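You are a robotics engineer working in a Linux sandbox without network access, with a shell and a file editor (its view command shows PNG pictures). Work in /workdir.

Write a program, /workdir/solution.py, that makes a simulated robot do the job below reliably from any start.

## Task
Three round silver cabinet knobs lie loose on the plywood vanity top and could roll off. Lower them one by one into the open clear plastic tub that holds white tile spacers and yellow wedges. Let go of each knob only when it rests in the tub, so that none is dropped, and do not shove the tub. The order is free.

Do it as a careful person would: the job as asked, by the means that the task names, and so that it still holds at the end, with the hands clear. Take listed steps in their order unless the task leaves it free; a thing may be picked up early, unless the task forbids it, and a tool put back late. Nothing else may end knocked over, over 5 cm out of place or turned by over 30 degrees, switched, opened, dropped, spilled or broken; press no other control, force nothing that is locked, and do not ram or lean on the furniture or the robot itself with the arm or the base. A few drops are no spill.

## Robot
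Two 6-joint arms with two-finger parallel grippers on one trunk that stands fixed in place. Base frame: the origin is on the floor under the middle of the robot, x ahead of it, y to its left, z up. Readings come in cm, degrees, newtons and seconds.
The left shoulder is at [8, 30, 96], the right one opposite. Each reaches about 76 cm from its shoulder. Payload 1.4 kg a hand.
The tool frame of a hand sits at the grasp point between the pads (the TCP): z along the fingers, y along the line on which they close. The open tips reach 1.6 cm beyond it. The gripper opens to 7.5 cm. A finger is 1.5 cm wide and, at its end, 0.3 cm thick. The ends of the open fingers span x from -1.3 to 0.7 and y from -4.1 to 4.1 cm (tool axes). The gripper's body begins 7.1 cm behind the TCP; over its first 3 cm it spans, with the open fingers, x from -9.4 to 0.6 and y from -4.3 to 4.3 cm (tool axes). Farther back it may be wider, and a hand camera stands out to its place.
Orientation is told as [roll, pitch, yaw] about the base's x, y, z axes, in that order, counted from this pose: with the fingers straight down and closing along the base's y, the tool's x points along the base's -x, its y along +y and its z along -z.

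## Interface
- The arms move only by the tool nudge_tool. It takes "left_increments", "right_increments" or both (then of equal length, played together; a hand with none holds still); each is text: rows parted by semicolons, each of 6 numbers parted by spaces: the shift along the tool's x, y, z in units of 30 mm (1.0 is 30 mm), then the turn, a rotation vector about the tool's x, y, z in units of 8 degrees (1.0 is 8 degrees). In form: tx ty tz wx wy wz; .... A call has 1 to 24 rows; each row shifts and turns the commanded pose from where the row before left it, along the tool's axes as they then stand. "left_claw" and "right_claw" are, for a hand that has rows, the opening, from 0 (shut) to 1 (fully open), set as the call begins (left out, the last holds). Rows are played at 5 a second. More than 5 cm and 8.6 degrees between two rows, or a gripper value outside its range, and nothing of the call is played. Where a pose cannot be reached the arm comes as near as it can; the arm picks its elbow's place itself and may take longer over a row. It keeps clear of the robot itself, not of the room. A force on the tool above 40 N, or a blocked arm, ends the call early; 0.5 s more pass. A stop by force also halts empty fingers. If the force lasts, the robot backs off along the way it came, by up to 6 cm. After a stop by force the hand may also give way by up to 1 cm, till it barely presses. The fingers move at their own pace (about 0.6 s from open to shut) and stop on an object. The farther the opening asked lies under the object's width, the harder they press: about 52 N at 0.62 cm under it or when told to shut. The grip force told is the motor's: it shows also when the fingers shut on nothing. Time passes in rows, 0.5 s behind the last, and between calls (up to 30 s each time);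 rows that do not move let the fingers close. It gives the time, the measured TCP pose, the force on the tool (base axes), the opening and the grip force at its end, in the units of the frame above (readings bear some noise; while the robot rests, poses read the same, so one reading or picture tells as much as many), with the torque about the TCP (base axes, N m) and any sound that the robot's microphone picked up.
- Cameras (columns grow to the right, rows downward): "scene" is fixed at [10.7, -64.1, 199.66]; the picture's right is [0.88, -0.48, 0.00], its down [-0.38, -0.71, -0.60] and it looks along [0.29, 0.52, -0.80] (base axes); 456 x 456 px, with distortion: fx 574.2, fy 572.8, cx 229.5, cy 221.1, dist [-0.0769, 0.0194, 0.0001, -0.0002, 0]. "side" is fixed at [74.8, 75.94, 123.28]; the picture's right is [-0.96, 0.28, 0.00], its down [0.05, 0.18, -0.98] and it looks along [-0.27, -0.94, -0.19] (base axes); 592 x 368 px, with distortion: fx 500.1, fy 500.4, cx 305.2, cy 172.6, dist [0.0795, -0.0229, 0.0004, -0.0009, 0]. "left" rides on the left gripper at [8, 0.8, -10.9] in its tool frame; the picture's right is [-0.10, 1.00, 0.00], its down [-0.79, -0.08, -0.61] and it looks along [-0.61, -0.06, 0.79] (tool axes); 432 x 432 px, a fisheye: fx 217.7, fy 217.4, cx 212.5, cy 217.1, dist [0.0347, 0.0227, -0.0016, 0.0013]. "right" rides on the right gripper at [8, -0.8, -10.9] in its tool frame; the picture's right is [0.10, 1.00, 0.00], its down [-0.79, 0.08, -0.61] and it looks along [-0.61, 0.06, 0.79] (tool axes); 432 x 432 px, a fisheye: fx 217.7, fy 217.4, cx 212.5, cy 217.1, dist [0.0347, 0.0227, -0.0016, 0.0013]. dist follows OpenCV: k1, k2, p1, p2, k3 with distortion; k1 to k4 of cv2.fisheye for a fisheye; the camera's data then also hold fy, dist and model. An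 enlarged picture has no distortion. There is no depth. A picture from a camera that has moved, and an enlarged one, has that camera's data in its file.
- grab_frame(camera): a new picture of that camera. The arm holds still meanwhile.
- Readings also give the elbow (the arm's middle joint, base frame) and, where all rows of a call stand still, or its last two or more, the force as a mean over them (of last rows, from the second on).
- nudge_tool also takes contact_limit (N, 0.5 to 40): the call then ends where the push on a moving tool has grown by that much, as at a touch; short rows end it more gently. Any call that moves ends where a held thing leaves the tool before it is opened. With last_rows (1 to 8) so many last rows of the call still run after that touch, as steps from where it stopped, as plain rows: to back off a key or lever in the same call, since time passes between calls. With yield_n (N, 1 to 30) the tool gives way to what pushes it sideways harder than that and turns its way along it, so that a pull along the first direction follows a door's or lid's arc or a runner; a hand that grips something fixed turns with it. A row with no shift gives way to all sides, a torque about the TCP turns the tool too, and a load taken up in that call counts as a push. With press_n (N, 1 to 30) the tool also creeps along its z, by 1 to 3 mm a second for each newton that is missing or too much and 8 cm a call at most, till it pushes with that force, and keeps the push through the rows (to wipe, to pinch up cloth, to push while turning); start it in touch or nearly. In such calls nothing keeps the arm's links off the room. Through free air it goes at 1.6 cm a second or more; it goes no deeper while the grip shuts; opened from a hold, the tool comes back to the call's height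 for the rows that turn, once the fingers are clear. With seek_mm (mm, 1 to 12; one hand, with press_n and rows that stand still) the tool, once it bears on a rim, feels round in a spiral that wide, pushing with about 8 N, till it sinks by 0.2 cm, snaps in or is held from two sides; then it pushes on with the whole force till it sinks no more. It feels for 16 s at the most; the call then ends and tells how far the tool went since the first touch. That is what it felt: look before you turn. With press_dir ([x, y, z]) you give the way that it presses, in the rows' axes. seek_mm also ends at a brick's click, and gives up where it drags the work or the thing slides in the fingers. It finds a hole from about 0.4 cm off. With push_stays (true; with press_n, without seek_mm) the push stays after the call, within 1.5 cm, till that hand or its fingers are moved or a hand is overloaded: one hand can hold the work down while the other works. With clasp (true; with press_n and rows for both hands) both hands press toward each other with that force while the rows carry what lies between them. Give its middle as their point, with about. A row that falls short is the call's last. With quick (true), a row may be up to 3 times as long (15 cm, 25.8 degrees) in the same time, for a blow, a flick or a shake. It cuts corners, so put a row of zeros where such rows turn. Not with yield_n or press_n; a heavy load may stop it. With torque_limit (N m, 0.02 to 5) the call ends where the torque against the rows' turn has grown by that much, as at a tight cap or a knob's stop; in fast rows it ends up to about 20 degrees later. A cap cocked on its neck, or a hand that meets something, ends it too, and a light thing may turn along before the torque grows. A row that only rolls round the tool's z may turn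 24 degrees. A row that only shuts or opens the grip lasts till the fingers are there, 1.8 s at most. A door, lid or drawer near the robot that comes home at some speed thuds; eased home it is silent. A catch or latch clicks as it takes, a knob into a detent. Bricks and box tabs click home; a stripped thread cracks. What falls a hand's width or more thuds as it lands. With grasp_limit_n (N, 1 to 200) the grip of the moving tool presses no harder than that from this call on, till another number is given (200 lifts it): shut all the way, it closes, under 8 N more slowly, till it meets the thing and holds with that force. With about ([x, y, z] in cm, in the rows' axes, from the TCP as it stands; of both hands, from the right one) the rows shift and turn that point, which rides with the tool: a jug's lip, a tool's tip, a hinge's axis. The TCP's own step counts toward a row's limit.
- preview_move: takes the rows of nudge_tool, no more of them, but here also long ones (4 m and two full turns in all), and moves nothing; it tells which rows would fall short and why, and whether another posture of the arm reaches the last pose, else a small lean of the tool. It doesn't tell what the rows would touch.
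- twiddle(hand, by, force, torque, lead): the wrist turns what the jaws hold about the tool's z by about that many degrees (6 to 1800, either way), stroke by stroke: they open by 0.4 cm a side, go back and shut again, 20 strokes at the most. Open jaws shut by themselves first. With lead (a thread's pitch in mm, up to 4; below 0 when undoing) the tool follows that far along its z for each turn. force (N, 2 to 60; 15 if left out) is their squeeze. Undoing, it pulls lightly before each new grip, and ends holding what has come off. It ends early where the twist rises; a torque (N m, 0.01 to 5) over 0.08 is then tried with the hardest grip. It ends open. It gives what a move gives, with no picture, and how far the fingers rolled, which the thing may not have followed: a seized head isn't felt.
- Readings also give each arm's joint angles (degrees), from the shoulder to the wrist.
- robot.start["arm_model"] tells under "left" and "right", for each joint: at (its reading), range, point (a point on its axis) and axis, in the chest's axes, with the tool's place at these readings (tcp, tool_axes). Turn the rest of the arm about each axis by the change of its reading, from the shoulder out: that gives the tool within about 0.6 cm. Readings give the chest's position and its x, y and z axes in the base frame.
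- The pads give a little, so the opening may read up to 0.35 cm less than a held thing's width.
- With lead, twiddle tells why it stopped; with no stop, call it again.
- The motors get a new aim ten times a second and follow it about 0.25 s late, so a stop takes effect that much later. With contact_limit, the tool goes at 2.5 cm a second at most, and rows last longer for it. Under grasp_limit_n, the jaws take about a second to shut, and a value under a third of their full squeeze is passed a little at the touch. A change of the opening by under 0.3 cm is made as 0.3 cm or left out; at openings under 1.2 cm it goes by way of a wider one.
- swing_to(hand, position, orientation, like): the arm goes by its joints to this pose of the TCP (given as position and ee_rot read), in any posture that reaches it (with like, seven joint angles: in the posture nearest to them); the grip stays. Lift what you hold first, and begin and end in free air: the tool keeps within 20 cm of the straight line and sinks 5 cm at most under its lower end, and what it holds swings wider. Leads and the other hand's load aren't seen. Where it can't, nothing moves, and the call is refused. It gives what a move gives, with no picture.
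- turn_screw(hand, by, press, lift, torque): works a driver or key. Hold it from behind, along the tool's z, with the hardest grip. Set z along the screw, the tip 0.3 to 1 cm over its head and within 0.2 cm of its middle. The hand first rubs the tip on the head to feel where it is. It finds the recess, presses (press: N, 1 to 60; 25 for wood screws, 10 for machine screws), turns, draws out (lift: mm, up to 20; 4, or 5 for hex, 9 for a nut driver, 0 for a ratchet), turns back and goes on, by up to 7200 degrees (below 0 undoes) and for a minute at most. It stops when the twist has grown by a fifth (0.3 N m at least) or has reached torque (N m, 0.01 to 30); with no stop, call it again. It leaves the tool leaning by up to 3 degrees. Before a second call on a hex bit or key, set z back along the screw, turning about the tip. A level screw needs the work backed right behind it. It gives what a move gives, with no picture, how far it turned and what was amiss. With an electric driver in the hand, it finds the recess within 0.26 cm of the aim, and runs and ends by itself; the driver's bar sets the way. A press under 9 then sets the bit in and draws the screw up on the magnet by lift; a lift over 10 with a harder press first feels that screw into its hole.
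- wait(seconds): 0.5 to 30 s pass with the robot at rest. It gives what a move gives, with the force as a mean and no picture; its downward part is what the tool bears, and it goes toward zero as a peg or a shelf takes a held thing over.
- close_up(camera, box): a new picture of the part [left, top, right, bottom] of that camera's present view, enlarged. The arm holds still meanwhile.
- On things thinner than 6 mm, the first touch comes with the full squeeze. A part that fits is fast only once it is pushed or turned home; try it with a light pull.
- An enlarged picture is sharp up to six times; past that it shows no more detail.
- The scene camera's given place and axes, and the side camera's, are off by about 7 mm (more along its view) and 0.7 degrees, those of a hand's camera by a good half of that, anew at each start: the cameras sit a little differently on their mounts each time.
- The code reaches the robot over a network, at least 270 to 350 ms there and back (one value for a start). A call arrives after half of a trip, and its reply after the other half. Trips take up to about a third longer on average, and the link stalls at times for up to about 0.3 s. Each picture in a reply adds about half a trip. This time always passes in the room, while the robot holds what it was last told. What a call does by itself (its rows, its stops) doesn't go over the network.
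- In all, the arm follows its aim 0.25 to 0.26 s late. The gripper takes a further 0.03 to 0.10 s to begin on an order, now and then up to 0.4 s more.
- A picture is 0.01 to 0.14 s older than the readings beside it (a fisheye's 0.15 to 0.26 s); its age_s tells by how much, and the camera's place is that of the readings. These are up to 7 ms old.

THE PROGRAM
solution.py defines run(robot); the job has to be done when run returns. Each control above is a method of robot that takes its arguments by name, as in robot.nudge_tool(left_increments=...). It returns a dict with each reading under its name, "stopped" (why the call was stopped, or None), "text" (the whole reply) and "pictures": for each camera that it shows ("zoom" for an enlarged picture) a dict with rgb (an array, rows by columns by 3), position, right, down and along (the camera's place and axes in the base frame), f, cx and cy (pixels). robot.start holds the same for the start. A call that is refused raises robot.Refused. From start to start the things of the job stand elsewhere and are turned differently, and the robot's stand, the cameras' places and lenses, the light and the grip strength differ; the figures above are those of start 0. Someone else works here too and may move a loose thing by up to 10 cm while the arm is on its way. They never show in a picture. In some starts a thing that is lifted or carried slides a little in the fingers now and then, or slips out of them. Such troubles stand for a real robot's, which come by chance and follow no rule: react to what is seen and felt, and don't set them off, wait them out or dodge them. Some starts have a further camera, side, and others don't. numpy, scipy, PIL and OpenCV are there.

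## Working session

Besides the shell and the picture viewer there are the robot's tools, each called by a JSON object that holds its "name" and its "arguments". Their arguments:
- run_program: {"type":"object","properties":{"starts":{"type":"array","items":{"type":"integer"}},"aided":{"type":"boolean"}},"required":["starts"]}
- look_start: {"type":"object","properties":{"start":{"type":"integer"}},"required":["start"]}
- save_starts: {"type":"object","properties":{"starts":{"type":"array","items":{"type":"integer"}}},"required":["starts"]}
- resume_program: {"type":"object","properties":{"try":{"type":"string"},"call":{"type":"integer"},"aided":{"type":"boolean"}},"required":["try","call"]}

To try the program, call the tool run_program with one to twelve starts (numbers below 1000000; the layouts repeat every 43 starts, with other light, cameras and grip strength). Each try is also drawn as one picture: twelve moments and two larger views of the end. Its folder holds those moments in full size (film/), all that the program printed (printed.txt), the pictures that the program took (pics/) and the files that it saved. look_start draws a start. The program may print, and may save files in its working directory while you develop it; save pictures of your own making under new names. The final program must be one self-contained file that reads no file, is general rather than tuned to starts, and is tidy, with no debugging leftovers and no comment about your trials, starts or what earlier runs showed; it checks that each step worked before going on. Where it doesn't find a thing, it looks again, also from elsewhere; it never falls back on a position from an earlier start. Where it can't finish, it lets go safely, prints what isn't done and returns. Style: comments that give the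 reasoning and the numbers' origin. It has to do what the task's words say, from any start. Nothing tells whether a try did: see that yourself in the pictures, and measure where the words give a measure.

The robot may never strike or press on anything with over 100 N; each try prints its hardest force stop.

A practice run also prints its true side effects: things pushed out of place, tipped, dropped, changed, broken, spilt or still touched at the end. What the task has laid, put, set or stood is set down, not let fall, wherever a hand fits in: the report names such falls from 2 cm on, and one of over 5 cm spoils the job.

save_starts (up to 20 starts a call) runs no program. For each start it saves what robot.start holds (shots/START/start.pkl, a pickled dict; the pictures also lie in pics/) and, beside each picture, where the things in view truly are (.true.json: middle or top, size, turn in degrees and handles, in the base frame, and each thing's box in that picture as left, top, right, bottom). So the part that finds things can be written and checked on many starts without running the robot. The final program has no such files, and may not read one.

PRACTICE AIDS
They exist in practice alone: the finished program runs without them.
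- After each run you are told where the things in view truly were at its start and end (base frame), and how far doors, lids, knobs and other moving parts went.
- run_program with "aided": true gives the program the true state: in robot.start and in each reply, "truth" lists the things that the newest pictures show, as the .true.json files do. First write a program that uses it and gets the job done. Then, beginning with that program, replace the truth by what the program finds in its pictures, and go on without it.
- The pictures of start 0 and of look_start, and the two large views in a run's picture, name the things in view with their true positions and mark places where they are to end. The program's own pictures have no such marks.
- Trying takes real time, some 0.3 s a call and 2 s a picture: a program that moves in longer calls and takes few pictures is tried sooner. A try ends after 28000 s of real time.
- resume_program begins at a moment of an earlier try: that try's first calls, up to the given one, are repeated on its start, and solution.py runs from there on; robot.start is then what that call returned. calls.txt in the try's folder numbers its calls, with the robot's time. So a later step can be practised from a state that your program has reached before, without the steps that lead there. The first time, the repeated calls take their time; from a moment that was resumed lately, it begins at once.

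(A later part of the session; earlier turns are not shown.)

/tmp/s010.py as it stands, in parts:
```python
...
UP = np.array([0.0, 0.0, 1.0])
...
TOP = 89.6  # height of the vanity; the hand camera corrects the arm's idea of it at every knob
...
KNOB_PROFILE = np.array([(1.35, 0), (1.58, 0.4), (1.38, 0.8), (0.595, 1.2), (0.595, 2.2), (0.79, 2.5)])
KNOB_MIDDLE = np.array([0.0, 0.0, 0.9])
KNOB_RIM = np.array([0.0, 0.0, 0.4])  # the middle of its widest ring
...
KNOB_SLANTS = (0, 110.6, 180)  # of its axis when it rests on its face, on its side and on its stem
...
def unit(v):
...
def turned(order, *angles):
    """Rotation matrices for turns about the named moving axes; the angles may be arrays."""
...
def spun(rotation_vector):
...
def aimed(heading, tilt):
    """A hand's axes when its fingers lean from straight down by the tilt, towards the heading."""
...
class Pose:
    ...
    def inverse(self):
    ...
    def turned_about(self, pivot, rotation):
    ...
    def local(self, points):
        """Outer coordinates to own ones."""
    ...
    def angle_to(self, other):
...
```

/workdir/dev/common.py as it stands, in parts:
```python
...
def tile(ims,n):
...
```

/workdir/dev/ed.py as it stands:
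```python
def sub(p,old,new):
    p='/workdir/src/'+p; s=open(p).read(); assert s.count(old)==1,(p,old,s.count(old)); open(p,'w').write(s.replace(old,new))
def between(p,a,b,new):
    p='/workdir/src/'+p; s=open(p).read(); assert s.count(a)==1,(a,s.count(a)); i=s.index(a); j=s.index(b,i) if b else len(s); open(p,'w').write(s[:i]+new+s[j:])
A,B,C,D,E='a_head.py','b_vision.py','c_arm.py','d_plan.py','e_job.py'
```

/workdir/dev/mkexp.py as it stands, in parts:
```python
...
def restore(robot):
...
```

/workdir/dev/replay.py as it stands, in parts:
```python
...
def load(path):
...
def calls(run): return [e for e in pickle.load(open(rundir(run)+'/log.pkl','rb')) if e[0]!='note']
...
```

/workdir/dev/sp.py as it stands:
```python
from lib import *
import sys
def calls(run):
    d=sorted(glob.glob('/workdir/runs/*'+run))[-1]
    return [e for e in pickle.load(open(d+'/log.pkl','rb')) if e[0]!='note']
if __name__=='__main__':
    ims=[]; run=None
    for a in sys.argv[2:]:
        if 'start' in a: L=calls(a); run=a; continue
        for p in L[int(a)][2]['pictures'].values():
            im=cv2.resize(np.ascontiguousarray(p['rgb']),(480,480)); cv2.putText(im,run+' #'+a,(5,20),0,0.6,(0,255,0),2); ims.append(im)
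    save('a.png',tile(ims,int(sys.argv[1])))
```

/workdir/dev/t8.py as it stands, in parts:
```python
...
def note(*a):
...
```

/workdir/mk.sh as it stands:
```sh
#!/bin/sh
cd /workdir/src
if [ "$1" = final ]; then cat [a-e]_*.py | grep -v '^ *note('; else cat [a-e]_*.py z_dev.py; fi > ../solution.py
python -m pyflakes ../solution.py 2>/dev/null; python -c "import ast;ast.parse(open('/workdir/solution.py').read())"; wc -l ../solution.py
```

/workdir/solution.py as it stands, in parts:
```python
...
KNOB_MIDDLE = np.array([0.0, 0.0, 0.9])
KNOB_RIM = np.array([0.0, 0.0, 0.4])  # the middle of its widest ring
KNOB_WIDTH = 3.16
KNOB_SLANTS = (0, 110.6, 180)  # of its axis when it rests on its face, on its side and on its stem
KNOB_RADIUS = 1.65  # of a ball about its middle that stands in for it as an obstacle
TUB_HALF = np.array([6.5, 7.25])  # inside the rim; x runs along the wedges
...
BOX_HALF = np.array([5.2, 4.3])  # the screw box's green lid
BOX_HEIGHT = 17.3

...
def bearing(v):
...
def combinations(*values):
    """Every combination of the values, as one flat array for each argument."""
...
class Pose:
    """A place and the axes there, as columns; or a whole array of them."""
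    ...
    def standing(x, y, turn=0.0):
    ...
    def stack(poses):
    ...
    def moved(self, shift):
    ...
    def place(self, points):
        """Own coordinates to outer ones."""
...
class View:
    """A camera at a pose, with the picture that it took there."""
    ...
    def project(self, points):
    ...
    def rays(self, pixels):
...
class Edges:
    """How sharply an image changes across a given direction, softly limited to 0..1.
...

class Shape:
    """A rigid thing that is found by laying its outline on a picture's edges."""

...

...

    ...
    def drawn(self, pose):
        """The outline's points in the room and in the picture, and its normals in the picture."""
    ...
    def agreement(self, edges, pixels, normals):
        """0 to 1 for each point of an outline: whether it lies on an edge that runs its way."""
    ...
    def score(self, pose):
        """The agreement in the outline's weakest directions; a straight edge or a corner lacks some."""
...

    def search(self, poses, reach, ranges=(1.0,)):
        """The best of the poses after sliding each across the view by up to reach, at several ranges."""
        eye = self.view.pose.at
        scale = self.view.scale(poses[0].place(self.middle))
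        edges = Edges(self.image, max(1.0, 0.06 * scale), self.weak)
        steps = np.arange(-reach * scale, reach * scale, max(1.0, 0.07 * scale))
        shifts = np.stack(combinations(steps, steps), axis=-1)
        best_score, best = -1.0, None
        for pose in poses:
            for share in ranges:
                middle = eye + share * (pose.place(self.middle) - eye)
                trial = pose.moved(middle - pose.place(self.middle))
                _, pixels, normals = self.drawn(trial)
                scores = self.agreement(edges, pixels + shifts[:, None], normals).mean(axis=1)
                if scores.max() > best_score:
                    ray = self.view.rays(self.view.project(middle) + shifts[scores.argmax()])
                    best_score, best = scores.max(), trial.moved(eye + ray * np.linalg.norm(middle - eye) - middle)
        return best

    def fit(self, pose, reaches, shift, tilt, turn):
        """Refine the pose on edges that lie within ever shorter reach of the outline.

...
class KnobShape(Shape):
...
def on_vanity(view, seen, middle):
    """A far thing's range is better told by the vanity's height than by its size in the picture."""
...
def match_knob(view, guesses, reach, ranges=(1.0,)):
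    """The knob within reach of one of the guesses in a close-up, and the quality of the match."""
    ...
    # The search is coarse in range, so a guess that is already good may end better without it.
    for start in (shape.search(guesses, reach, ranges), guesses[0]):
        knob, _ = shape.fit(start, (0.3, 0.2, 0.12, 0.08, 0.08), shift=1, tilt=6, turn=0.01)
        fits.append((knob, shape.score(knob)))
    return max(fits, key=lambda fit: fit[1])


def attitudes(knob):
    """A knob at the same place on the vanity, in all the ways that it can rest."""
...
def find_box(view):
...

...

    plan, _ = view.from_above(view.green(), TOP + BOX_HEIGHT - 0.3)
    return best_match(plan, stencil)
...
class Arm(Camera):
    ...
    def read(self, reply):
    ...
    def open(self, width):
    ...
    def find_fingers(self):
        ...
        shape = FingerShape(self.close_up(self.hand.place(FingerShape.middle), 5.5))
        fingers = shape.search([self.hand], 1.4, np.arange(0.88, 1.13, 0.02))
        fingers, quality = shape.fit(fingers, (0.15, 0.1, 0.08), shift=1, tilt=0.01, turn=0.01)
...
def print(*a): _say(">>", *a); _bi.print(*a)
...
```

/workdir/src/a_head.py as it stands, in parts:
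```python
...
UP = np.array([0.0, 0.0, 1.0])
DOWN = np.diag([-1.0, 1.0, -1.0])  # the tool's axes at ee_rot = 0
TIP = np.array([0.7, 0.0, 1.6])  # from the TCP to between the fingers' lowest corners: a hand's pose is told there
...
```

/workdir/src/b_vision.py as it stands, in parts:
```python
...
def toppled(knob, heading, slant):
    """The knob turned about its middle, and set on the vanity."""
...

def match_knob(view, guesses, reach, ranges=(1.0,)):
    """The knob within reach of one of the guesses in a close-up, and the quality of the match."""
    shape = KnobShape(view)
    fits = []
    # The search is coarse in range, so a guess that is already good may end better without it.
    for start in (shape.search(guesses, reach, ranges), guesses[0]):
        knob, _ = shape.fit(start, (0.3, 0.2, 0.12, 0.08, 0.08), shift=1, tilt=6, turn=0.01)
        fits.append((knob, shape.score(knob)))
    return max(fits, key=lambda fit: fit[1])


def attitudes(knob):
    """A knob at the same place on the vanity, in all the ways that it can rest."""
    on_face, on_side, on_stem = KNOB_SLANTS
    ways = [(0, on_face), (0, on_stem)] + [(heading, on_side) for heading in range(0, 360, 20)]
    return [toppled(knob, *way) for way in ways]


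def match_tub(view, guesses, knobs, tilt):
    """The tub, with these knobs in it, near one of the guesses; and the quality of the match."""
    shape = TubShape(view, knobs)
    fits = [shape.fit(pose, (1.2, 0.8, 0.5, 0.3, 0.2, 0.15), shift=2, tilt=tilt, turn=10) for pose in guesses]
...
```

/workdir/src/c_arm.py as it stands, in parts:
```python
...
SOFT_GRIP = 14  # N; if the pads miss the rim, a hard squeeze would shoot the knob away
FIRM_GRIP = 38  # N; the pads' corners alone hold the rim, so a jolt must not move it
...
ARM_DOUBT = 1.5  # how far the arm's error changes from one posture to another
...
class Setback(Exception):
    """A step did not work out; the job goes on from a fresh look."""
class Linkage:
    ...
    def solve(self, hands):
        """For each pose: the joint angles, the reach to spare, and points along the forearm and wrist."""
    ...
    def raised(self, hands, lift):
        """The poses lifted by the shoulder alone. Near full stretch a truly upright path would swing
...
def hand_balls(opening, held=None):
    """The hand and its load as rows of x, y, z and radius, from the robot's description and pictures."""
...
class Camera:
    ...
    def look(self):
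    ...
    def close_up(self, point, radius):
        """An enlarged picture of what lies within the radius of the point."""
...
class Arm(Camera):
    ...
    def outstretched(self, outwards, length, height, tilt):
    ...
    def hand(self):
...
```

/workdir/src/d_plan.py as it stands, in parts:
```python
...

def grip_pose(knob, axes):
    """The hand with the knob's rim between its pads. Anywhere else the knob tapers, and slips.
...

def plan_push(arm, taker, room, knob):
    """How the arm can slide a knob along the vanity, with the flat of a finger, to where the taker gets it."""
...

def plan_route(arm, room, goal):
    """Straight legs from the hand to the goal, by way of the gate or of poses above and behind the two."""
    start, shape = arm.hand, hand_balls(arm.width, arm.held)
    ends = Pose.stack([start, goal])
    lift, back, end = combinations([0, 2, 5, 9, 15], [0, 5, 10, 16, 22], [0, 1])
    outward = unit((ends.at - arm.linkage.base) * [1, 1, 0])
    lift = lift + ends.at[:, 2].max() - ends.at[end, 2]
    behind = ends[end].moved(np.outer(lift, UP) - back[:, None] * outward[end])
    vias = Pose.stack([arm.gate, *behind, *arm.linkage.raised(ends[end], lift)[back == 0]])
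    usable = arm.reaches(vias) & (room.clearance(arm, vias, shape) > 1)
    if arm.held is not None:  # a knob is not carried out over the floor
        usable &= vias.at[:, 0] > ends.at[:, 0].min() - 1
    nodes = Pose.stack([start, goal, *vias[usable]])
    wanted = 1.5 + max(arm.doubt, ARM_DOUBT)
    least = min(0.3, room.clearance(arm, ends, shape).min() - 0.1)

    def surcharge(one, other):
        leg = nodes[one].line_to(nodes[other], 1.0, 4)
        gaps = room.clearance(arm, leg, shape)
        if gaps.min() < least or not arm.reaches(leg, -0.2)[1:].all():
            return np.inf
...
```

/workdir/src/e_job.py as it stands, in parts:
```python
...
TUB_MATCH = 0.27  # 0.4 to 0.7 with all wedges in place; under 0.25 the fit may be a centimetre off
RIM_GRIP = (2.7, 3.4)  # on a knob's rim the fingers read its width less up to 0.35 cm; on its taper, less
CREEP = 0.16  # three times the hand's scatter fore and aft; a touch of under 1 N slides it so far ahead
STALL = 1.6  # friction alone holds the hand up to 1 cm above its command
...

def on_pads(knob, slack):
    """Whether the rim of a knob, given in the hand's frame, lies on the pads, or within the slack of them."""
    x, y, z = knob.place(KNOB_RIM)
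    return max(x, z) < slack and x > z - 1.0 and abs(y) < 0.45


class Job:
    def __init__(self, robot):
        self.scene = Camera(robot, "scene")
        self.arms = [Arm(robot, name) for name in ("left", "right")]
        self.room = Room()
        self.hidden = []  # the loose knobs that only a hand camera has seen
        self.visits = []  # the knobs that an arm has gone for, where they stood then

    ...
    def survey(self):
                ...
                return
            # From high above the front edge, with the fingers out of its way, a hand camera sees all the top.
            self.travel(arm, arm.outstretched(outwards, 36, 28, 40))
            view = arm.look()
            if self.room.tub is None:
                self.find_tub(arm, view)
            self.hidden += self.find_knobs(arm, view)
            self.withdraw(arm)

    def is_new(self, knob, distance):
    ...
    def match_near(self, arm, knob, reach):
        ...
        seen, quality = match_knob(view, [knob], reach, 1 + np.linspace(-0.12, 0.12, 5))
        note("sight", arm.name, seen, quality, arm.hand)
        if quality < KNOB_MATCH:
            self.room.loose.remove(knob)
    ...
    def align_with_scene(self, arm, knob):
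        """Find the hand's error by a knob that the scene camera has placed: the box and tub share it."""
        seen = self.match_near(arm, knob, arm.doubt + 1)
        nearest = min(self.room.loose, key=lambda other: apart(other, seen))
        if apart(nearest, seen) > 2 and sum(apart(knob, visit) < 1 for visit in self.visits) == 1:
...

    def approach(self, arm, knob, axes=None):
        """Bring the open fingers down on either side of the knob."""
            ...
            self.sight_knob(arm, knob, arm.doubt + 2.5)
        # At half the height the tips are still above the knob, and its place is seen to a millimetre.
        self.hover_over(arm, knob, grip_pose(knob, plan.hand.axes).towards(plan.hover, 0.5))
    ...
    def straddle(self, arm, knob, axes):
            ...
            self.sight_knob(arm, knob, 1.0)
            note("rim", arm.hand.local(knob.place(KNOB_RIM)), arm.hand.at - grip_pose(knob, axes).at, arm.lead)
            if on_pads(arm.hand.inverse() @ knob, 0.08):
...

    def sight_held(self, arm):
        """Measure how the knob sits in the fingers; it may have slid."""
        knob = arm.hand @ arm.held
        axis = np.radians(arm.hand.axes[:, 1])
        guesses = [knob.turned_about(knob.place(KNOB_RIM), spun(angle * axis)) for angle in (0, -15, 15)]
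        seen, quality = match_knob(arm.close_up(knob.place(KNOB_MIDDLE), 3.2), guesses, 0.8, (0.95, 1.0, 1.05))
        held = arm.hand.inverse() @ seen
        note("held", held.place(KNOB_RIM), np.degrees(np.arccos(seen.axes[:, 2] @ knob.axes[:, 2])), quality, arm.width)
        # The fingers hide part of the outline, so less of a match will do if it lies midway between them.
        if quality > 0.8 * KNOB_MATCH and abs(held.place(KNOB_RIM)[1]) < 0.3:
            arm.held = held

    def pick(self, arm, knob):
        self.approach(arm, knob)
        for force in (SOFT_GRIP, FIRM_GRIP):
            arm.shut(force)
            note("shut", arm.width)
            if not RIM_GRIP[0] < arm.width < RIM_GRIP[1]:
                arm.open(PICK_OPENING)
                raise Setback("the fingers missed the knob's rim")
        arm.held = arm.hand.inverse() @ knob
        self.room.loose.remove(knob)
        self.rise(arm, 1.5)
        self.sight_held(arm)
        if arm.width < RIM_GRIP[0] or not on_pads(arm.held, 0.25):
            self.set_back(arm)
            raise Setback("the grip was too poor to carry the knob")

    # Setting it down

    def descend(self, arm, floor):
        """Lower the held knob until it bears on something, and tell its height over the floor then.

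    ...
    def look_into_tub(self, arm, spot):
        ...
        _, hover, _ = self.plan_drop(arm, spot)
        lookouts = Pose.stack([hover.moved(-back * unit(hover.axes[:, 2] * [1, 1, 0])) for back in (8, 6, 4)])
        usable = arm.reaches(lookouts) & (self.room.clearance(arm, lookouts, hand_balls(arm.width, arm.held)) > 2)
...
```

```bash
cd /workdir/dev; cp -r ../src ../src_v2; cat > e30.py <<'P'
from ed import *
sub(A,'BOX_HEIGHT = 17.3','BOX_HEIGHT = 17.6')
sub(B,'TOP + BOX_HEIGHT - 0.3)','TOP + BOX_HEIGHT)')
sub(A,'''KNOB_RIM = np.array([0.0, 0.0, 0.4])  # the middle of its widest ring
KNOB_WIDTH = 3.16
''','''KNOB_RIM = np.array([0.0, 0.0, 0.4])  # the middle of its widest ring
KNOB_WAIST = np.array([0.0, 0.0, 1.25])  # halfway between its flat ends
KNOB_WIDTH = 3.16
''')
# ranked search
between(B,'    def search(self','    def fit(self','''    def search(self, poses, reach, ranges=(1.0,)):
        """The poses, best first, each slid across the view by up to reach and tried at several ranges."""
        eye = self.view.pose.at
        scale = self.view.scale(poses[0].place(self.middle))
        edges = Edges(self.image, max(1.0, 0.06 * scale), self.weak)
        steps = np.arange(-reach * scale, reach * scale, max(1.0, 0.07 * scale))
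        shifts = np.stack(combinations(steps, steps), axis=-1)

        def slid(pose, share):
            middle = eye + share * (pose.place(self.middle) - eye)
            trial = pose.moved(middle - pose.place(self.middle))
            _, pixels, normals = self.drawn(trial)
            scores = self.agreement(edges, pixels + shifts[:, None], normals).mean(axis=1)
            ray = self.view.rays(self.view.project(middle) + shifts[scores.argmax()])
            return trial.moved(eye + ray * np.linalg.norm(middle - eye) - middle), scores.max()

        trials = [max((slid(pose, share) for share in ranges), key=by_score) for pose in poses]
        return [pose for pose, _ in sorted(trials, key=by_score, reverse=True)]

''')
sub(B,'''class Shape:
''','''def by_score(match):
    return match[1]


class Shape:
''')
sub(B,'''    for start in (shape.search(guesses, reach, ranges), guesses[0]):''','''    for start in shape.search(guesses, reach, ranges)[:4] + guesses[:1]:''')
s=open('/workdir/src/'+B).read().replace('key=lambda fit: fit[1]','key=by_score'); open('/workdir/src/'+B,'w').write(s)
sub(C,'np.arange(0.88, 1.13, 0.02))','np.arange(0.88, 1.13, 0.02))[0]')
P
python e30.py; cd ..; ./mk.sh; cd dev; cat > a6.py <<'P'
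from replay import *
import time
m=load('/workdir/solution.py'); L=calls('021_start14')
f=lambda p:'%s h%.0f t%.0f'%(p.place(m.KNOB_MIDDLE),m.bearing(p.axes[:,2]),np.degrees(np.arccos(p.axes[2,2])))
for n,g in ((104,(46.7,14)),(189,(44.8,18.5)),(215,(44.9,16.7)),(302,(51.4,12.5)),(329,(50.9,9.8)),(372,(49.8,4.6))):
    v=m.View(L[n][2]['pictures']['zoom']); t=time.time()
    k,q=m.match_knob(v,m.attitudes(m.Pose.standing(*g)),1.2); print(n,f(m.on_vanity(v,k,m.KNOB_MIDDLE)),round(q,2),round(time.time()-t,1),[ (t['centre'],t['yaw']) for t in L[n][2]['truth'] if 'knob' in t['name'] and t['tilt']>50])
P
python a6.py; python sp.py 3 021_start14 372 382 363
```

```text
1562 ../solution.py
104 [46.49 14.12 90.9 ] h107 t111 0.38 0.6 [([46.3, 15.1, 90.7], 11.0)]
189 [44.9  18.62 90.9 ] h-75 t111 0.41 0.5 [([45.0, 18.9, 90.7], 12.0)]
215 [44.98 16.72 90.9 ] h-85 t111 0.43 0.5 [([44.9, 17.0, 90.7], -4.0)]
302 [51.45 12.56 90.9 ] h126 t111 0.4 0.5 [([51.2, 13.5, 90.7], -135.0)]
329 [50.93  9.82 90.9 ] h140 t111 0.43 0.5 [([50.6, 10.7, 90.7], -122.0)]
372 [49.87  4.07 90.9 ] h-79 t111 0.27 0.6 [([49.7, 5.5, 90.7], -152.0)]
```

View /workdir/v/a.png

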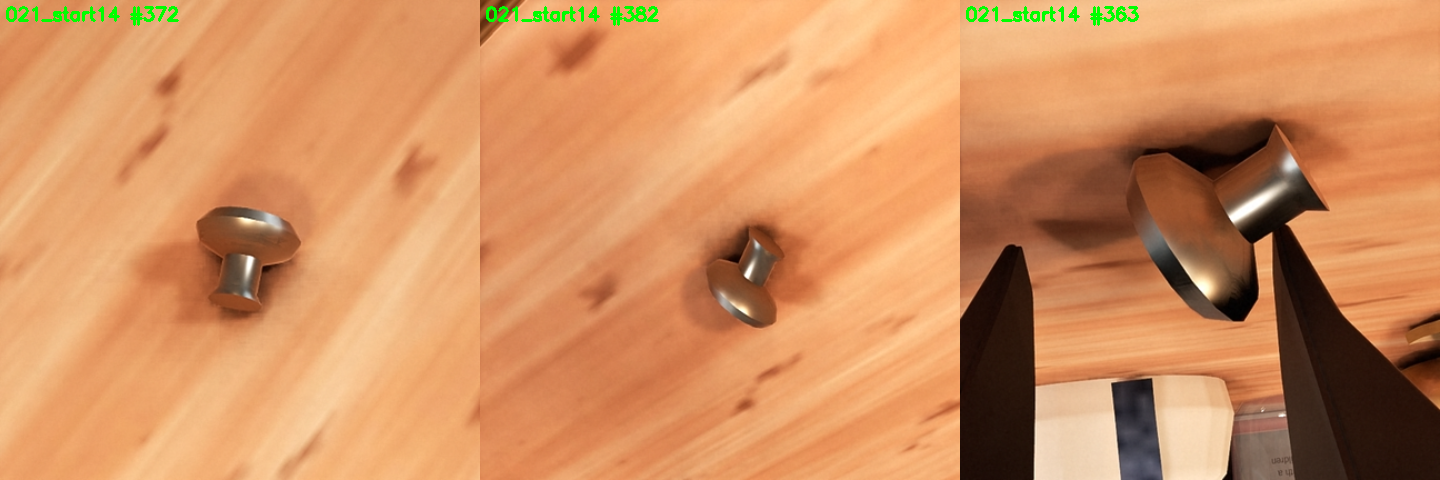

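```bash
cd /workdir/dev; cat > a7.py <<'P'
from replay import *
import cv2
m=load('/workdir/solution.py'); L=calls('021_start14')
f=lambda p:'%s h%.0f t%.0f'%(p.place(m.KNOB_MIDDLE),m.bearing(p.axes[:,2]),np.degrees(np.arccos(p.axes[2,2])))
ims=[]
for n,g in ((372,(49.8,4.6)),(329,(50.9,9.8)),(104,(46.7,14))):
    v=m.View(L[n][2]['pictures']['zoom']); sh=m.KnobShape(v)
    res=[]
    for s in sh.search(m.attitudes(m.Pose.standing(*g)),1.2):
        k,_=sh.fit(s,(0.3,0.2,0.12,0.08,0.08),1,6,0.01); res.append((k,sh.score(k)))
        if n==372: print(f(s),'%.2f'%sh.score(s),'->',f(k),'%.2f'%res[-1][1])
    k=max([r for r in res if 90<m.bearing(r[0].axes[:,2])<170],key=lambda r:r[1])[0]
    im=cv2.resize(v.rgb.astype(np.uint8)[...,::-1],None,fx=3,fy=3)
    for p in sh.drawn(k)[1]: cv2.circle(im,tuple(((p+0.5)*3).astype(int)),1,(0,255,0),-1)
    c=(v.project(k.place(m.KNOB_MIDDLE))*3).astype(int); ims.append(im[c[1]-240:c[1]+240,c[0]-240:c[0]+240])
cv2.imwrite('/workdir/v/a.png',np.hstack(ims))
P
python a7.py
```

```text
[49.72  4.21 91.11] h-80 t111 0.27 -> [49.77  4.21 91.13] h-79 t110 0.27
[49.98  4.32 91.17] h-60 t111 0.27 -> [49.96  4.38 91.13] h-61 t112 0.24
[50.19  4.64 91.05] h120 t111 0.21 -> [50.2   4.66 91.01] h118 t111 0.21
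[49.9   4.59 90.96] h-40 t111 0.23 -> [49.94  4.61 91.01] h-38 t112 0.25
[49.75  4.43 90.99] h100 t111 0.16 -> [49.89  4.49 90.97] h107 t111 0.32
[49.9   4.59 90.96] h-20 t111 0.23 -> [49.91  4.5  90.96] h-20 t111 0.21
[49.58  4.84 90.95] h0 t180 0.26 -> [49.63  4.85 90.98] h75 t179 0.25
[49.96  4.63 90.96] h-100 t111 0.21 -> [49.96  4.63 90.92] h-103 t113 0.23
[50.26  4.95 90.49] h0 t0 0.21 -> [50.28  4.97 90.51] h-179 t1 0.21
[49.99  4.71 90.92] h-120 t111 0.23 -> [50.05  4.65 90.95] h-118 t109 0.19
[50.61  5.17 90.91] h20 t111 0.18 -> [50.6   5.14 90.91] h20 t111 0.17
[50.14  5.13 90.72] h0 t111 0.18 -> [50.15  5.05 90.8 ] h1 t111 0.18
[50.22  4.73 91.01] h140 t111 0.14 -> [50.21  4.73 91.02] h139 t110 0.15
[49.99  4.71 90.92] h-140 t111 0.13 -> [50.06  4.61 90.97] h-137 t110 0.14
[50.23  3.76 91.64] h160 t111 0.15 -> [50.24  3.75 91.62] h161 t111 0.17
[48.8   4.94 90.25] h180 t111 0.09 -> [48.75  4.71 90.37] h-180 t111 0.14
[48.76  4.46 90.53] h-160 t111 0.15 -> [48.79  4.44 90.52] h-161 t109 0.14
[50.4   5.24 90.78] h40 t111 0.15 -> [50.53  5.15 90.87] h39 t108 0.11
[50.01  4.27 91.21] h80 t111 0.13 -> [50.05  4.28 91.18] h82 t112 0.12
[50.35  3.84 91.64] h60 t111 0.10 -> [50.41  3.79 91.68] h61 t111 0.14
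```

View /workdir/v/a.png

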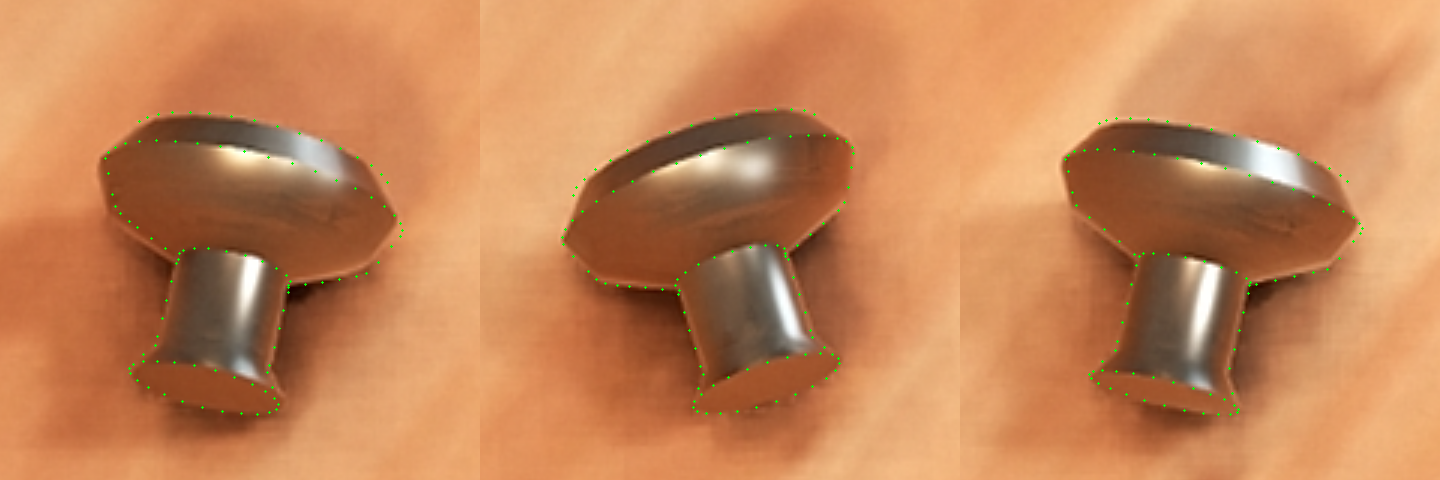

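```bash
cd /workdir/dev; cat > e31.py <<'P'
from ed import *
between(B,'def match_knob(','def match_tub(','''def match_knob(view, guesses, reach, ranges=(1.0,)):
    """The knob within reach of one of the guesses in a close-up, and the quality of the match."""
    shape = KnobShape(view)

    def refined(start):
        knob, _ = shape.fit(start, (0.3, 0.2, 0.12, 0.08, 0.08), shift=1, tilt=6, turn=0.01)
        return knob, shape.score(knob)

    # The search is coarse in range, so a guess that is already good may end better without it.
    best = max(map(refined, shape.search(guesses, reach, ranges)[:4] + guesses[:1]), key=by_score)
    return max(best, refined(best[0]), key=by_score)


def attitudes(knob):
    """A knob at the same place on the vanity, in all the ways that it can rest."""
    on_face, on_side, on_stem = KNOB_SLANTS
    ways = [(0, on_face), (0, on_stem)] + [(heading, on_side) for heading in range(0, 360, 10)]
    return [toppled(knob, *way) for way in ways]


''')

# ---- grips
between(D,'def grip_pose(','def plan_push(','''def grip_point(knob, axes):
    """Where hands with these axes take a knob: across its rim or, if it lies that way, by its flat ends.
    Anywhere else it tapers, and slips."""
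    endwise = np.abs(axes[..., 1] @ knob.axes[:, 2]) > 0.66
    return np.where(endwise[..., None], knob.place(KNOB_WAIST), knob.place(KNOB_RIM))


def grip_pose(knob, axes):
    """The hand with the knob between its pads. The tips go down to the vanity, or 1 cm under the grip.

    Seen from the side a finger ends in a square corner; the knob goes to the middle of its width."""
    point = grip_point(knob, axes)
    depth = np.minimum(point[..., 2:] - TOP, 1.0)
    fingers = axes[..., 2]
    ahead = np.clip(depth / np.tan(2 * np.arccos(-fingers[..., 2:])), -0.3, 0.3)
    return Pose(point - depth * UP - ahead * unit(fingers * [1, 1, 0]), axes)


def plan_pick(arm, room, knob, axes=None):
    """The best way for the arm to come down on a knob; with these axes, if any are given."""
    straight = bearing(knob.at - arm.linkage.base)
    turn, tilt = combinations(np.arange(-90, 91, 7.5), np.arange(10, 56, 2.5))
    costs = 0.005 * np.abs(turn) + 0.015 * np.abs(tilt - PICK_TILT) if axes is None else 0
    hands = grip_pose(knob, aimed(straight + turn, tilt) if axes is None else axes[None])
    hovers, gaps = rate_descents(arm, room, hands, PICK_HOVER, hand_balls(PICK_OPENING), knob)
    # Closing askew on a lying knob would spin it away.
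    across = np.abs(hands.axes[:, :, 1] @ knob.axes[:, 2])
    along = np.abs(np.cross(hands.axes[:, :, 1], UP) @ knob.axes[:, 2])
    scores = gaps - costs - 4 * np.minimum(across, along)
    best = scores.argmax()
    return Plan(hands[best], hovers[best], scores[best])


def plan_lookout(arm, room, hover, backs, wanted):
    """A pose behind the hover with the wanted clearance, if there is one; the first of the backs that has."""
    back, lift, turn = combinations(backs, [0, 3, 6], [0, -40, 40])
    away = turned("Z", turn) @ unit(hover.axes[:, 2] * [-1, -1, 0])
    poses = Pose(hover.at + back[:, None] * away + np.outer(lift, UP), np.tile(hover.axes, (len(back), 1, 1)))
    gaps = np.minimum(room.clearance(arm, poses, hand_balls(arm.width, arm.held)), wanted)
    return poses[np.argmax(np.where(arm.reaches(poses), gaps, -np.inf))]


''')
between(D,'def plan_route(','    nodes = Pose.stack','''def plan_route(arm, room, goal):
    """Straight legs from the hand to the goal, by way of the gate or of poses above and behind the two."""
    start, shape = arm.hand, hand_balls(arm.width, arm.held)
    ends = Pose.stack([start, goal])
    lift, back, side, end = combinations([0, 2, 5, 9, 15], [0, 5, 10, 16, 22], [-6, 0, 6], [0, 1])
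    outward = unit((ends.at - arm.linkage.base) * [1, 1, 0])[end]
    lift = lift + ends.at[:, 2].max() - ends.at[end, 2]
    shifts = np.outer(lift, UP) - back[:, None] * outward + side[:, None] * np.cross(UP, outward)
    behind = Pose.stack([arm.gate, *ends[end].moved(shifts)])
    # Lifting by the shoulder alone takes no more reach than the end itself, however little that has to spare.
    lift, end = combinations([3, 6, 9, 12, 16, 22], [0, 1])
    above = arm.linkage.raised(ends[end], lift)
    vias = Pose.stack([*behind[arm.reaches(behind)], *above[arm.reaches(above, -1)]])
    usable = room.clearance(arm, vias, shape) > 1
    if arm.held is not None:  # a knob is not carried out over the floor
        usable &= vias.at[:, 0] > ends.at[:, 0].min() - 1
''')
sub(D,'''    least = min(0.3, room.clearance(arm, ends, shape).min() - 0.1)
''','''    least = min(0.3, room.clearance(arm, ends, shape).min() - 0.1)
    spare = min(0.0, arm.linkage.solve(arm.as_read(ends))[1].min()) - 0.2
''')
sub(D,'not arm.reaches(leg, -0.2)[1:].all()','not arm.reaches(leg, spare)[1:].all()')

# ---- job
between(E,'def on_pads(','class Job','''def on_pads(knob, slack):
    """Whether a knob, given in the hand's frame, lies where the pads take it, or within the slack of that."""
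    x, y, z = grip_point(knob, np.eye(3))
    return max(x, z) < slack and x > z - 1.0 and abs(y) < 0.45


def grips_well(knob, width):
    """The fingers read a width less up to 0.35 cm. On the knob's taper they would read still less."""
    endwise = grip_point(knob, np.eye(3)) @ knob.axes[:, 2] > knob.place(KNOB_MIDDLE) @ knob.axes[:, 2]
    return (KNOB_PROFILE[-1, 1] if endwise else KNOB_WIDTH) - 0.45 < width < KNOB_WIDTH + 0.25


''')
P
sed -i 's/^between(E,.def on_pads.*/raise SystemExit\n&/' e31.py; python e31.py; cd ..; ./mk.sh; cd dev; python a6.py
```

```text
1586 ../solution.py
104 [46.5  14.14 90.9 ] h109 t111 0.41 0.9 [([46.3, 15.1, 90.7], 11.0)]
189 [44.96 18.61 90.9 ] h-71 t111 0.48 0.8 [([45.0, 18.9, 90.7], 12.0)]
215 [44.99 16.7  90.9 ] h-87 t111 0.44 0.8 [([44.9, 17.0, 90.7], -4.0)]
302 [51.45 12.57 90.9 ] h127 t111 0.44 0.7 [([51.2, 13.5, 90.7], -135.0)]
329 [50.93  9.82 90.9 ] h140 t111 0.44 0.8 [([50.6, 10.7, 90.7], -122.0)]
372 [49.95  4.47 90.9 ] h110 t111 0.43 0.7 [([49.7, 5.5, 90.7], -152.0)]
```

```bash
cd /workdir/dev; cat > e32.py <<'P'
from ed import *
between(D,'def grip_point(','def grip_pose(','''def endwise(knob, axes=SQUARE):
    """Whether hands with these axes close more along the knob's axis than across it."""
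    return np.abs(axes[..., 1] @ knob.axes[:, 2]) > 0.66


def grip_point(knob, axes=SQUARE):
    """Where the pads take a knob: across its rim, or by its two flat ends. Anywhere else it tapers, and slips."""
    return np.where(endwise(knob, axes)[..., None], knob.place(KNOB_WAIST), knob.place(KNOB_RIM))


''')
sub(A,'''DOWN = np.diag''','''SQUARE = np.eye(3)  # a frame's own axes
DOWN = np.diag''')
between(D,'def plan_lookout(','def plan_push(','''def plan_lookout(arm, room, hover, backs):
    """A pose at one of these distances behind the hover, where the doubt in the hand's place can do no harm."""
    back, lift, turn = combinations(backs, [0, 3, 6], [0, -40, 40])
    away = turned("Z", turn) @ unit(hover.axes[:, 2] * [-1, -1, 0])
    poses = Pose(hover.at + back[:, None] * away + np.outer(lift, UP), np.tile(hover.axes, (len(back), 1, 1)))
    gaps = room.clearance(arm, poses, hand_balls(arm.width, arm.held))
    enough = np.minimum(gaps, max(arm.doubt, ARM_DOUBT) + 0.7)
    return poses[np.argmax(np.where(arm.reaches(poses), enough, -np.inf))]


''')
between(E,'def on_pads(','class Job','''def on_pads(knob, slack):
    """Whether a knob, given in the hand's frame, lies where the pads take it, or within the slack of that."""
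    x, y, z = grip_point(knob)
    return max(x, z) < slack and x > z - 1.0 and abs(y) < 0.45


def right_width(knob, width):
    """Closed on that knob, the fingers read up to 0.35 cm too little; on its taper, still less."""
    return (KNOB_PROFILE[-1, 1] if endwise(knob) else KNOB_WIDTH) - 0.45 < width < KNOB_WIDTH + 0.25


''')
sub(E,'''RIM_GRIP = (2.7, 3.4)  # on a knob's rim the fingers read its width less up to 0.35 cm; on its taper, less
''','')
sub(E,'''            # From high above the front edge, with the fingers out of its way, a hand camera sees all the top.
            self.travel(arm, arm.outstretched(outwards, 36, 28, 40))
            view = arm.look()
            if self.room.tub is None:
                self.find_tub(arm, view)
            self.hidden += self.find_knobs(arm, view)
            self.withdraw(arm)
''','''            self.look_around(arm, outwards)

    def look_around(self, arm, outwards):
        """From high above the front edge, with the fingers out of its way, a hand camera sees all the top."""
        try:
            self.travel(arm, arm.outstretched(outwards, 36, 27, 46))
            view = arm.look()
            if self.room.tub is None:
                self.find_tub(arm, view)
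            self.hidden += self.find_knobs(arm, view)
        except Setback as setback:
            print(f"Setback: {setback}.")
        self.withdraw(arm)
''')
sub(E,'''        note("sight", arm.name, seen, quality, arm.hand)
''','''        if quality < KNOB_MATCH + 0.05:
            # It may have rolled or toppled. Among so many guesses, chance matches score a little higher.
            other, score = match_knob(view, attitudes(knob), reach, (0.92, 1.0, 1.08))
            note("other", other, score, quality)
            seen, quality = max((seen, quality), (other, score - 0.05), key=by_score)
        note("sight", arm.name, seen, quality, arm.hand)
''')
between(E,'    def approach(','        # At half the height','''    def plan_pick(self, arm, knob, axes):
        plan = plan_pick(arm, self.room, knob, axes)
        note("pick", arm.name, plan.hand, plan.score)
        if not np.isfinite(plan.score):
            raise Setback("the knob is out of this arm's reach after all")
        return plan

    def approach(self, arm, knob, axes=None):
        """Bring the open fingers down on either side of the knob."""
        arm.open(PICK_OPENING)
        hover = self.plan_pick(arm, knob, axes).hover
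        lookout = plan_lookout(arm, self.room, hover, (0, 3, 6, 9))
        if not np.allclose(lookout.at, hover.at):
            self.travel(arm, lookout)
            self.align_with_scene(arm, knob)
        for attempt in range(3):
            plan = self.plan_pick(arm, knob, axes)
            if attempt and np.linalg.norm(plan.hover.at - arm.hand.at) < 3 and plan.hover.angle_to(arm.hand) < 10:
                break
            self.travel(arm, plan.hover)
            if attempt == 0:
                self.align_with_scene(arm, knob)
            self.sight_knob(arm, knob, arm.doubt + 2.5)
''')
sub(E,'''        seen = self.match_near(arm, knob, arm.doubt + 1)
''','''        if knob in self.hidden:
            return
        seen = self.match_near(arm, knob, arm.doubt + 1)
''')
sub(E,'arm.hand.local(knob.place(KNOB_RIM)), arm.hand.at','grip_point(arm.hand.inverse() @ knob), arm.hand.at')
between(E,'    def sight_held(','    # Setting it down','''    def sight_held(self, arm):
        """Measure how the knob sits in the fingers; it may have slid, or swung square to the pads."""
        knob, closing = arm.hand @ arm.held, arm.hand.axes[:, 1]
        turns = [np.radians(angle) * closing for angle in (0, -15, 15)]
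        if endwise(arm.held):
            turns.append(np.cross(knob.axes[:, 2], closing) * np.sign(knob.axes[:, 2] @ closing))
        guesses = [knob.turned_about(grip_point(knob, arm.hand.axes), spun(turn)) for turn in turns]
        seen, quality = match_knob(arm.close_up(knob.place(KNOB_MIDDLE), 3.2), guesses, 0.8, (0.95, 1.0, 1.05))
        held = arm.hand.inverse() @ seen
        note("held", grip_point(held), np.degrees(np.arccos(seen.axes[:, 2] @ knob.axes[:, 2])), quality, arm.width)
        # The fingers hide part of the outline, so less of a match will do if it lies midway between them.
        if quality > 0.8 * KNOB_MATCH and abs(grip_point(held)[1]) < 0.3:
            arm.held = held

    def pick(self, arm, knob):
        self.approach(arm, knob)
        for force in (SOFT_GRIP, FIRM_GRIP):
            arm.shut(force)
            note("shut", arm.width)
            held = arm.hand.inverse() @ knob
            if not right_width(held, arm.width):
                arm.open(PICK_OPENING)
                raise Setback("the fingers did not close squarely on the knob")
        arm.held = held
        self.room.loose.remove(knob)
        self.rise(arm, 2)
        self.sight_held(arm)
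        if not right_width(arm.held, arm.width) or not on_pads(arm.held, 0.25):
            self.set_back(arm)
            raise Setback("the grip was too poor to carry the knob")

''')
between(E,'        lookouts = Pose.stack([hover.moved','        self.sight_held(arm)\n        return self.sight_tub','''        self.travel(arm, plan_lookout(arm, self.room, hover, (8, 6, 4, 0)))
''')
P
python e32.py; cd ..; ./mk.sh; cat dev/mkexp.py dev/x5.py; cat dev/t8.py
```

```text
1618 ../solution.py
"""mkexp.py RUN CALL expfile: build a solution.py that resumes at CALL with the job state of a replay (dev only)"""
from replay import *
import base64,glob
run,upto,exp=sys.argv[1],int(sys.argv[2]),sys.argv[3]
state={}
def patch(m,job,r):
    def snap():
        P=lambda p:None if p is None else (p.at.tolist(),p.axes.tolist())
        if 'room' in state: return
        state['room']=dict(tub=P(job.room.tub),box=P(job.room.box),loose=[P(k) for k in job.room.loose],stowed=[P(k) for k in job.room.stowed])
        state['arms']=[dict(reading=P(a.reading),command=P(last[a.name]),mount=P(a.mount),held=P(a.held),offset=a.offset.tolist(),twist=a.twist.tolist(),doubt=a.doubt,width=a.width) for a in job.arms]
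    last={a.name:a.command for a in job.arms}
    for arm in job.arms:
        def wrap(arm=arm,play=arm.play):
            def f(rows,**o):
                try: play(rows,**o)
                except Stop: snap(); raise
                except Exception: last[arm.name]=arm.command; raise
                last[arm.name]=arm.command
            return f
        arm.play=wrap()
    for c in job.arms+[job.scene]:
        for nm in ('look','close_up'):
            def wrap(g=getattr(c,nm)):
                def f(*a):
                    try: return g(*a)
                    except Stop: snap(); raise
                return f
            setattr(c,nm,wrap())
m,job,r=replay(run,upto,patch=patch)
start=dict(r.start); start.pop('truth',None); start['pictures']={k:{**v,'rgb':np.zeros_like(v['rgb'])} for k,v in start['pictures'].items()}
import zlib
blob=base64.b64encode(zlib.compress(pickle.dumps((start,state)))).decode()
src=''.join(open(f).read() for f in sorted(glob.glob('/workdir/src/[a-e]_*.py')))
src+='''
def restore(robot):
    import pickle,base64,zlib
    start,state=pickle.loads(zlib.decompress(base64.b64decode("%s")))
    robot.start=start; job=Job(robot); P=lambda p:None if p is None else Pose(*p); R=state['room']
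    job.room.tub,job.room.box=P(R['tub']),P(R['box']); job.room.loose=[P(k) for k in R['loose']]; job.room.stowed=[P(k) for k in R['stowed']]
    for a,s in zip(job.arms,state['arms']):
        a.reading,a.command,a.mount,a.held=[P(s[k]) for k in ('reading','command','mount','held')]
        a.offset,a.twist,a.doubt,a.width=np.array(s['offset']),np.array(s['twist']),s['doubt'],s['width']
    return job
'''%blob
src+=open(exp).read()+open('/workdir/src/z_dev.py').read()
open('/workdir/solution.py','w').write(src); print(len(blob),state['room'].keys())

def last(): return [e for e in _LOG if e[0]!='note'][-1][2]
def run(robot):
    job=restore(robot); arm=job.arms[0]
    goal=Pose([62.4,4.7,100.87],aimed(-15,63)); start=arm.hand
    try:
        for k in range(1,9):
            arm.move(start.towards(goal,k/8),step=1); r=last()
            job.sight_held(arm); print(k,arm.hand.at,arm.width,r['left_gripper_force'],r['clock'],'held',arm.held.place(KNOB_RIM),[(t['centre'],t['tilt']) for t in last()['truth'] if 'knob' in t['name'] and t['centre'][2]>95])
        for k in range(4):
            arm.move(goal.towards(start,0.5*(1-k%2)),step=2); r=last(); print('fast',arm.width,r['left_gripper_force'],r['clock'])
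        job.sight_held(arm); print(arm.held.place(KNOB_RIM))
    except Setback as s: print(s,arm.hand.at,last()['left_gripper_force'],last()['clock'])
import glob
for _f in ('a_head','b_vision','c_arm','d_plan','e_job'): exec(compile(open(f'/workdir/src/{_f}.py').read(),_f,'exec'))
from common import *
import p0,time,types,sys
np.set_printoptions(precision=2,suppress=True,linewidth=200)
def desc(h): z=h.axes[:,2]; return '%s h%.0f t%.0f'%(h.at,bearing(z),math.degrees(math.acos(-z[2])))
def note(*a):
    if VERB: print('     ',*[x.at[:2] if isinstance(x,Pose) else x for x in a])
VERB=False
def setup(s):
    d,W=p0.world(s); job=Job(types.SimpleNamespace(start=d)); room=job.room
    room.tub=Pose.standing(*W['tub'],W['yaw']); room.box=Pose.standing(*W['jar'],-88); room.loose=[Pose(k,np.eye(3)) for k in W['knobs']]
    for a in job.arms: a.reading=a.command=a.home
    return job
if __name__=='__main__':
  for s in map(int,sys.argv[1:]):
    job=setup(s); room=job.room; print('start',s,room.tub.at[:2]); t0=time.time()
    for _ in range(6):
        arm,knob,push=job.choose()
        if arm is None: break
        if push: print('   push',arm.name,knob.at[:2],push.way,push.strokes,'%.2f'%push.score); knob.at=knob.at+push.way*STROKE*push.strokes; continue
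        p=plan_pick(arm,room,knob); arm.reading=arm.home; arm.width=4.6; r=plan_route(arm,room,p.hover); room.loose.remove(knob); arm.held=p.hand.inverse()@knob
        spot=job.choose_spot(arm,[]); q=plan_drops(arm,room,arm.held,spot[None]); h=q.hand[0]
        c=room.clearance(arm,h.line_to(q.hover[0],0.5,3),hand_balls(3.8,arm.held)).min(); bare=copy.copy(room); bare.stowed=[]; c2=bare.clearance(arm,h.line_to(q.hover[0],0.5,3),hand_balls(3.8,arm.held)).min()
        arm.reading=p.hand.moved(1.5*UP); arm.width=2.9; r2=plan_route(arm,room,q.hover[0]); arm.reading=q.hover[0]; arm.held=None; r3=plan_route(arm,room,arm.home)
        print('  ',arm.name,desc(p.hand).replace(' 89.6 ',''),'%.2f'%p.score,len(r),'| spot',spot[:2],'h%.0f t%.0f'%(bearing(h.axes[:,2]),math.degrees(math.acos(-h.axes[2,2]))),'%.2f clear %.2f wall %.2f'%(q.score[0],c,c2),len(r2),len(r3))
        room.stowed.append(Pose(spot,np.eye(3))); arm.held=None; arm.reading=arm.home
    print('   left over',len(room.loose),'%.0f s'%(time.time()-t0))
```

```bash
cd /workdir/dev; cat > x6.py <<'P'

def run(robot):
    restore(robot).run()
P
sed -n 293,299p ../runs/021_start14/calls.txt; python mkexp.py 021_start14 295 x6.py
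```

```text
293 456.0 s nudge_tool
294 459.5 s nudge_tool
295 462.7 s nudge_tool
296 463.1 s grab_frame
297 463.8 s close_up
298 464.7 s close_up
299 465.4 s close_up
Setback: a knob slipped out of the fingers.
Setback: a knob slipped out of the fingers.
Setback: the knob is not where it was.
Setback: a knob slipped out of the fingers.
9060 dict_keys(['tub', 'box', 'loose', 'stowed'])
```

{"name": "resume_program", "arguments": {"try": "021_start14", "call": 295, "aided": true}}

```text
start 14: the program ran to its end; ended at 603 s after 70 calls; force stops 0; side effects: knob is still touched; picture: runs/025_start14/film.png
truly, at the start (base frame, cm): cabinet knob middle [60.3, 14.8, 90.8], turned -42.0 degrees; clear plastic tub middle [62.8, -15.2, 93.5], turned -5.0 degrees; cabinet knob middle [48.2, 1.2, 90.8], turned 7.0 degrees; cabinet knob middle [47.1, 8.2, 90.8], turned 46.0 degrees; construction screw middle [45.9, -24.5, 90.4], turned -88.0 degrees; construction screw middle [45.9, -24.5, 91.2], turned 92.0 degrees; construction screw middle [45.9, -24.5, 92.0], turned -88.0 degrees; construction screw middle [45.9, -24.5, 92.8], turned 91.0 degrees; construction screw middle [47.0, -25.1, 90.4], turned 92.0 degrees; construction screw middle [45.9, -24.5, 93.6], turned -88.0 degrees; construction screw middle [47.0, -25.1, 91.2], turned -88.0 degrees; construction screw middle [47.0, -25.1, 92.0], turned 92.0 degrees; construction screw middle [47.0, -25.1, 92.8], turned -88.0 degrees; construction screw middle [47.0, -25.1, 93.6], turned 91.0 degrees; construction screw middle [48.0, -24.4, 90.4], turned -89.0 degrees; construction screw middle [48.0, -24.4, 91.2], turned 92.0 degrees
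truly, at the end (base frame, cm): cabinet knob middle [62.2, -17.8, 93.7], turned -59.0 degrees; clear plastic tub middle [62.8, -15.2, 93.5], turned -5.0 degrees; cabinet knob middle [65.5, -15.4, 93.9], turned -30.0 degrees; cabinet knob middle [18.0, -48.2, 98.3], turned -124.0 degrees; construction screw middle [45.9, -24.5, 93.6], turned -88.0 degrees; construction screw middle [45.9, -24.5, 92.8], turned 91.0 degrees; construction screw middle [45.9, -24.5, 92.0], turned -88.0 degrees; construction screw middle [45.9, -24.5, 91.2], turned 92.0 degrees; construction screw middle [47.0, -25.1, 93.6], turned 91.0 degrees; construction screw middle [47.0, -25.1, 92.8], turned -88.0 degrees; construction screw middle [45.9, -24.5, 90.4], turned -88.0 degrees; construction screw middle [47.0, -25.1, 92.0], turned 92.0 degrees; bit holder middle [48.6, -26.5, 94.7], turned -88.0 degrees; construction screw middle [47.0, -25.1, 91.2], turned -88.0 degrees; construction screw middle [47.0, -25.1, 90.4], turned 92.0 degrees; screw box middle [48.5, -24.7, 98.0], turned -88.0 degrees
truly, parts that move: left chest top drawer slides from 0 (shut) to 412 (open) mm: 0 at the start, 0 to 0 on the way, 0 at the end; spray bottle trigger turns from 0 (shut) to 18 (open) degrees: -0 at the start, -0 to -0 on the way, -0 at the end; screw box lid turns from 0 (shut) to 168 (open) degrees: -0 at the start, -0 to -0 on the way, -0 at the end
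2 of 3 knobs were set down in the tub.
Not done: a knob is neither set down nor on the vanity. If it slipped, it may lie in the tub.
```

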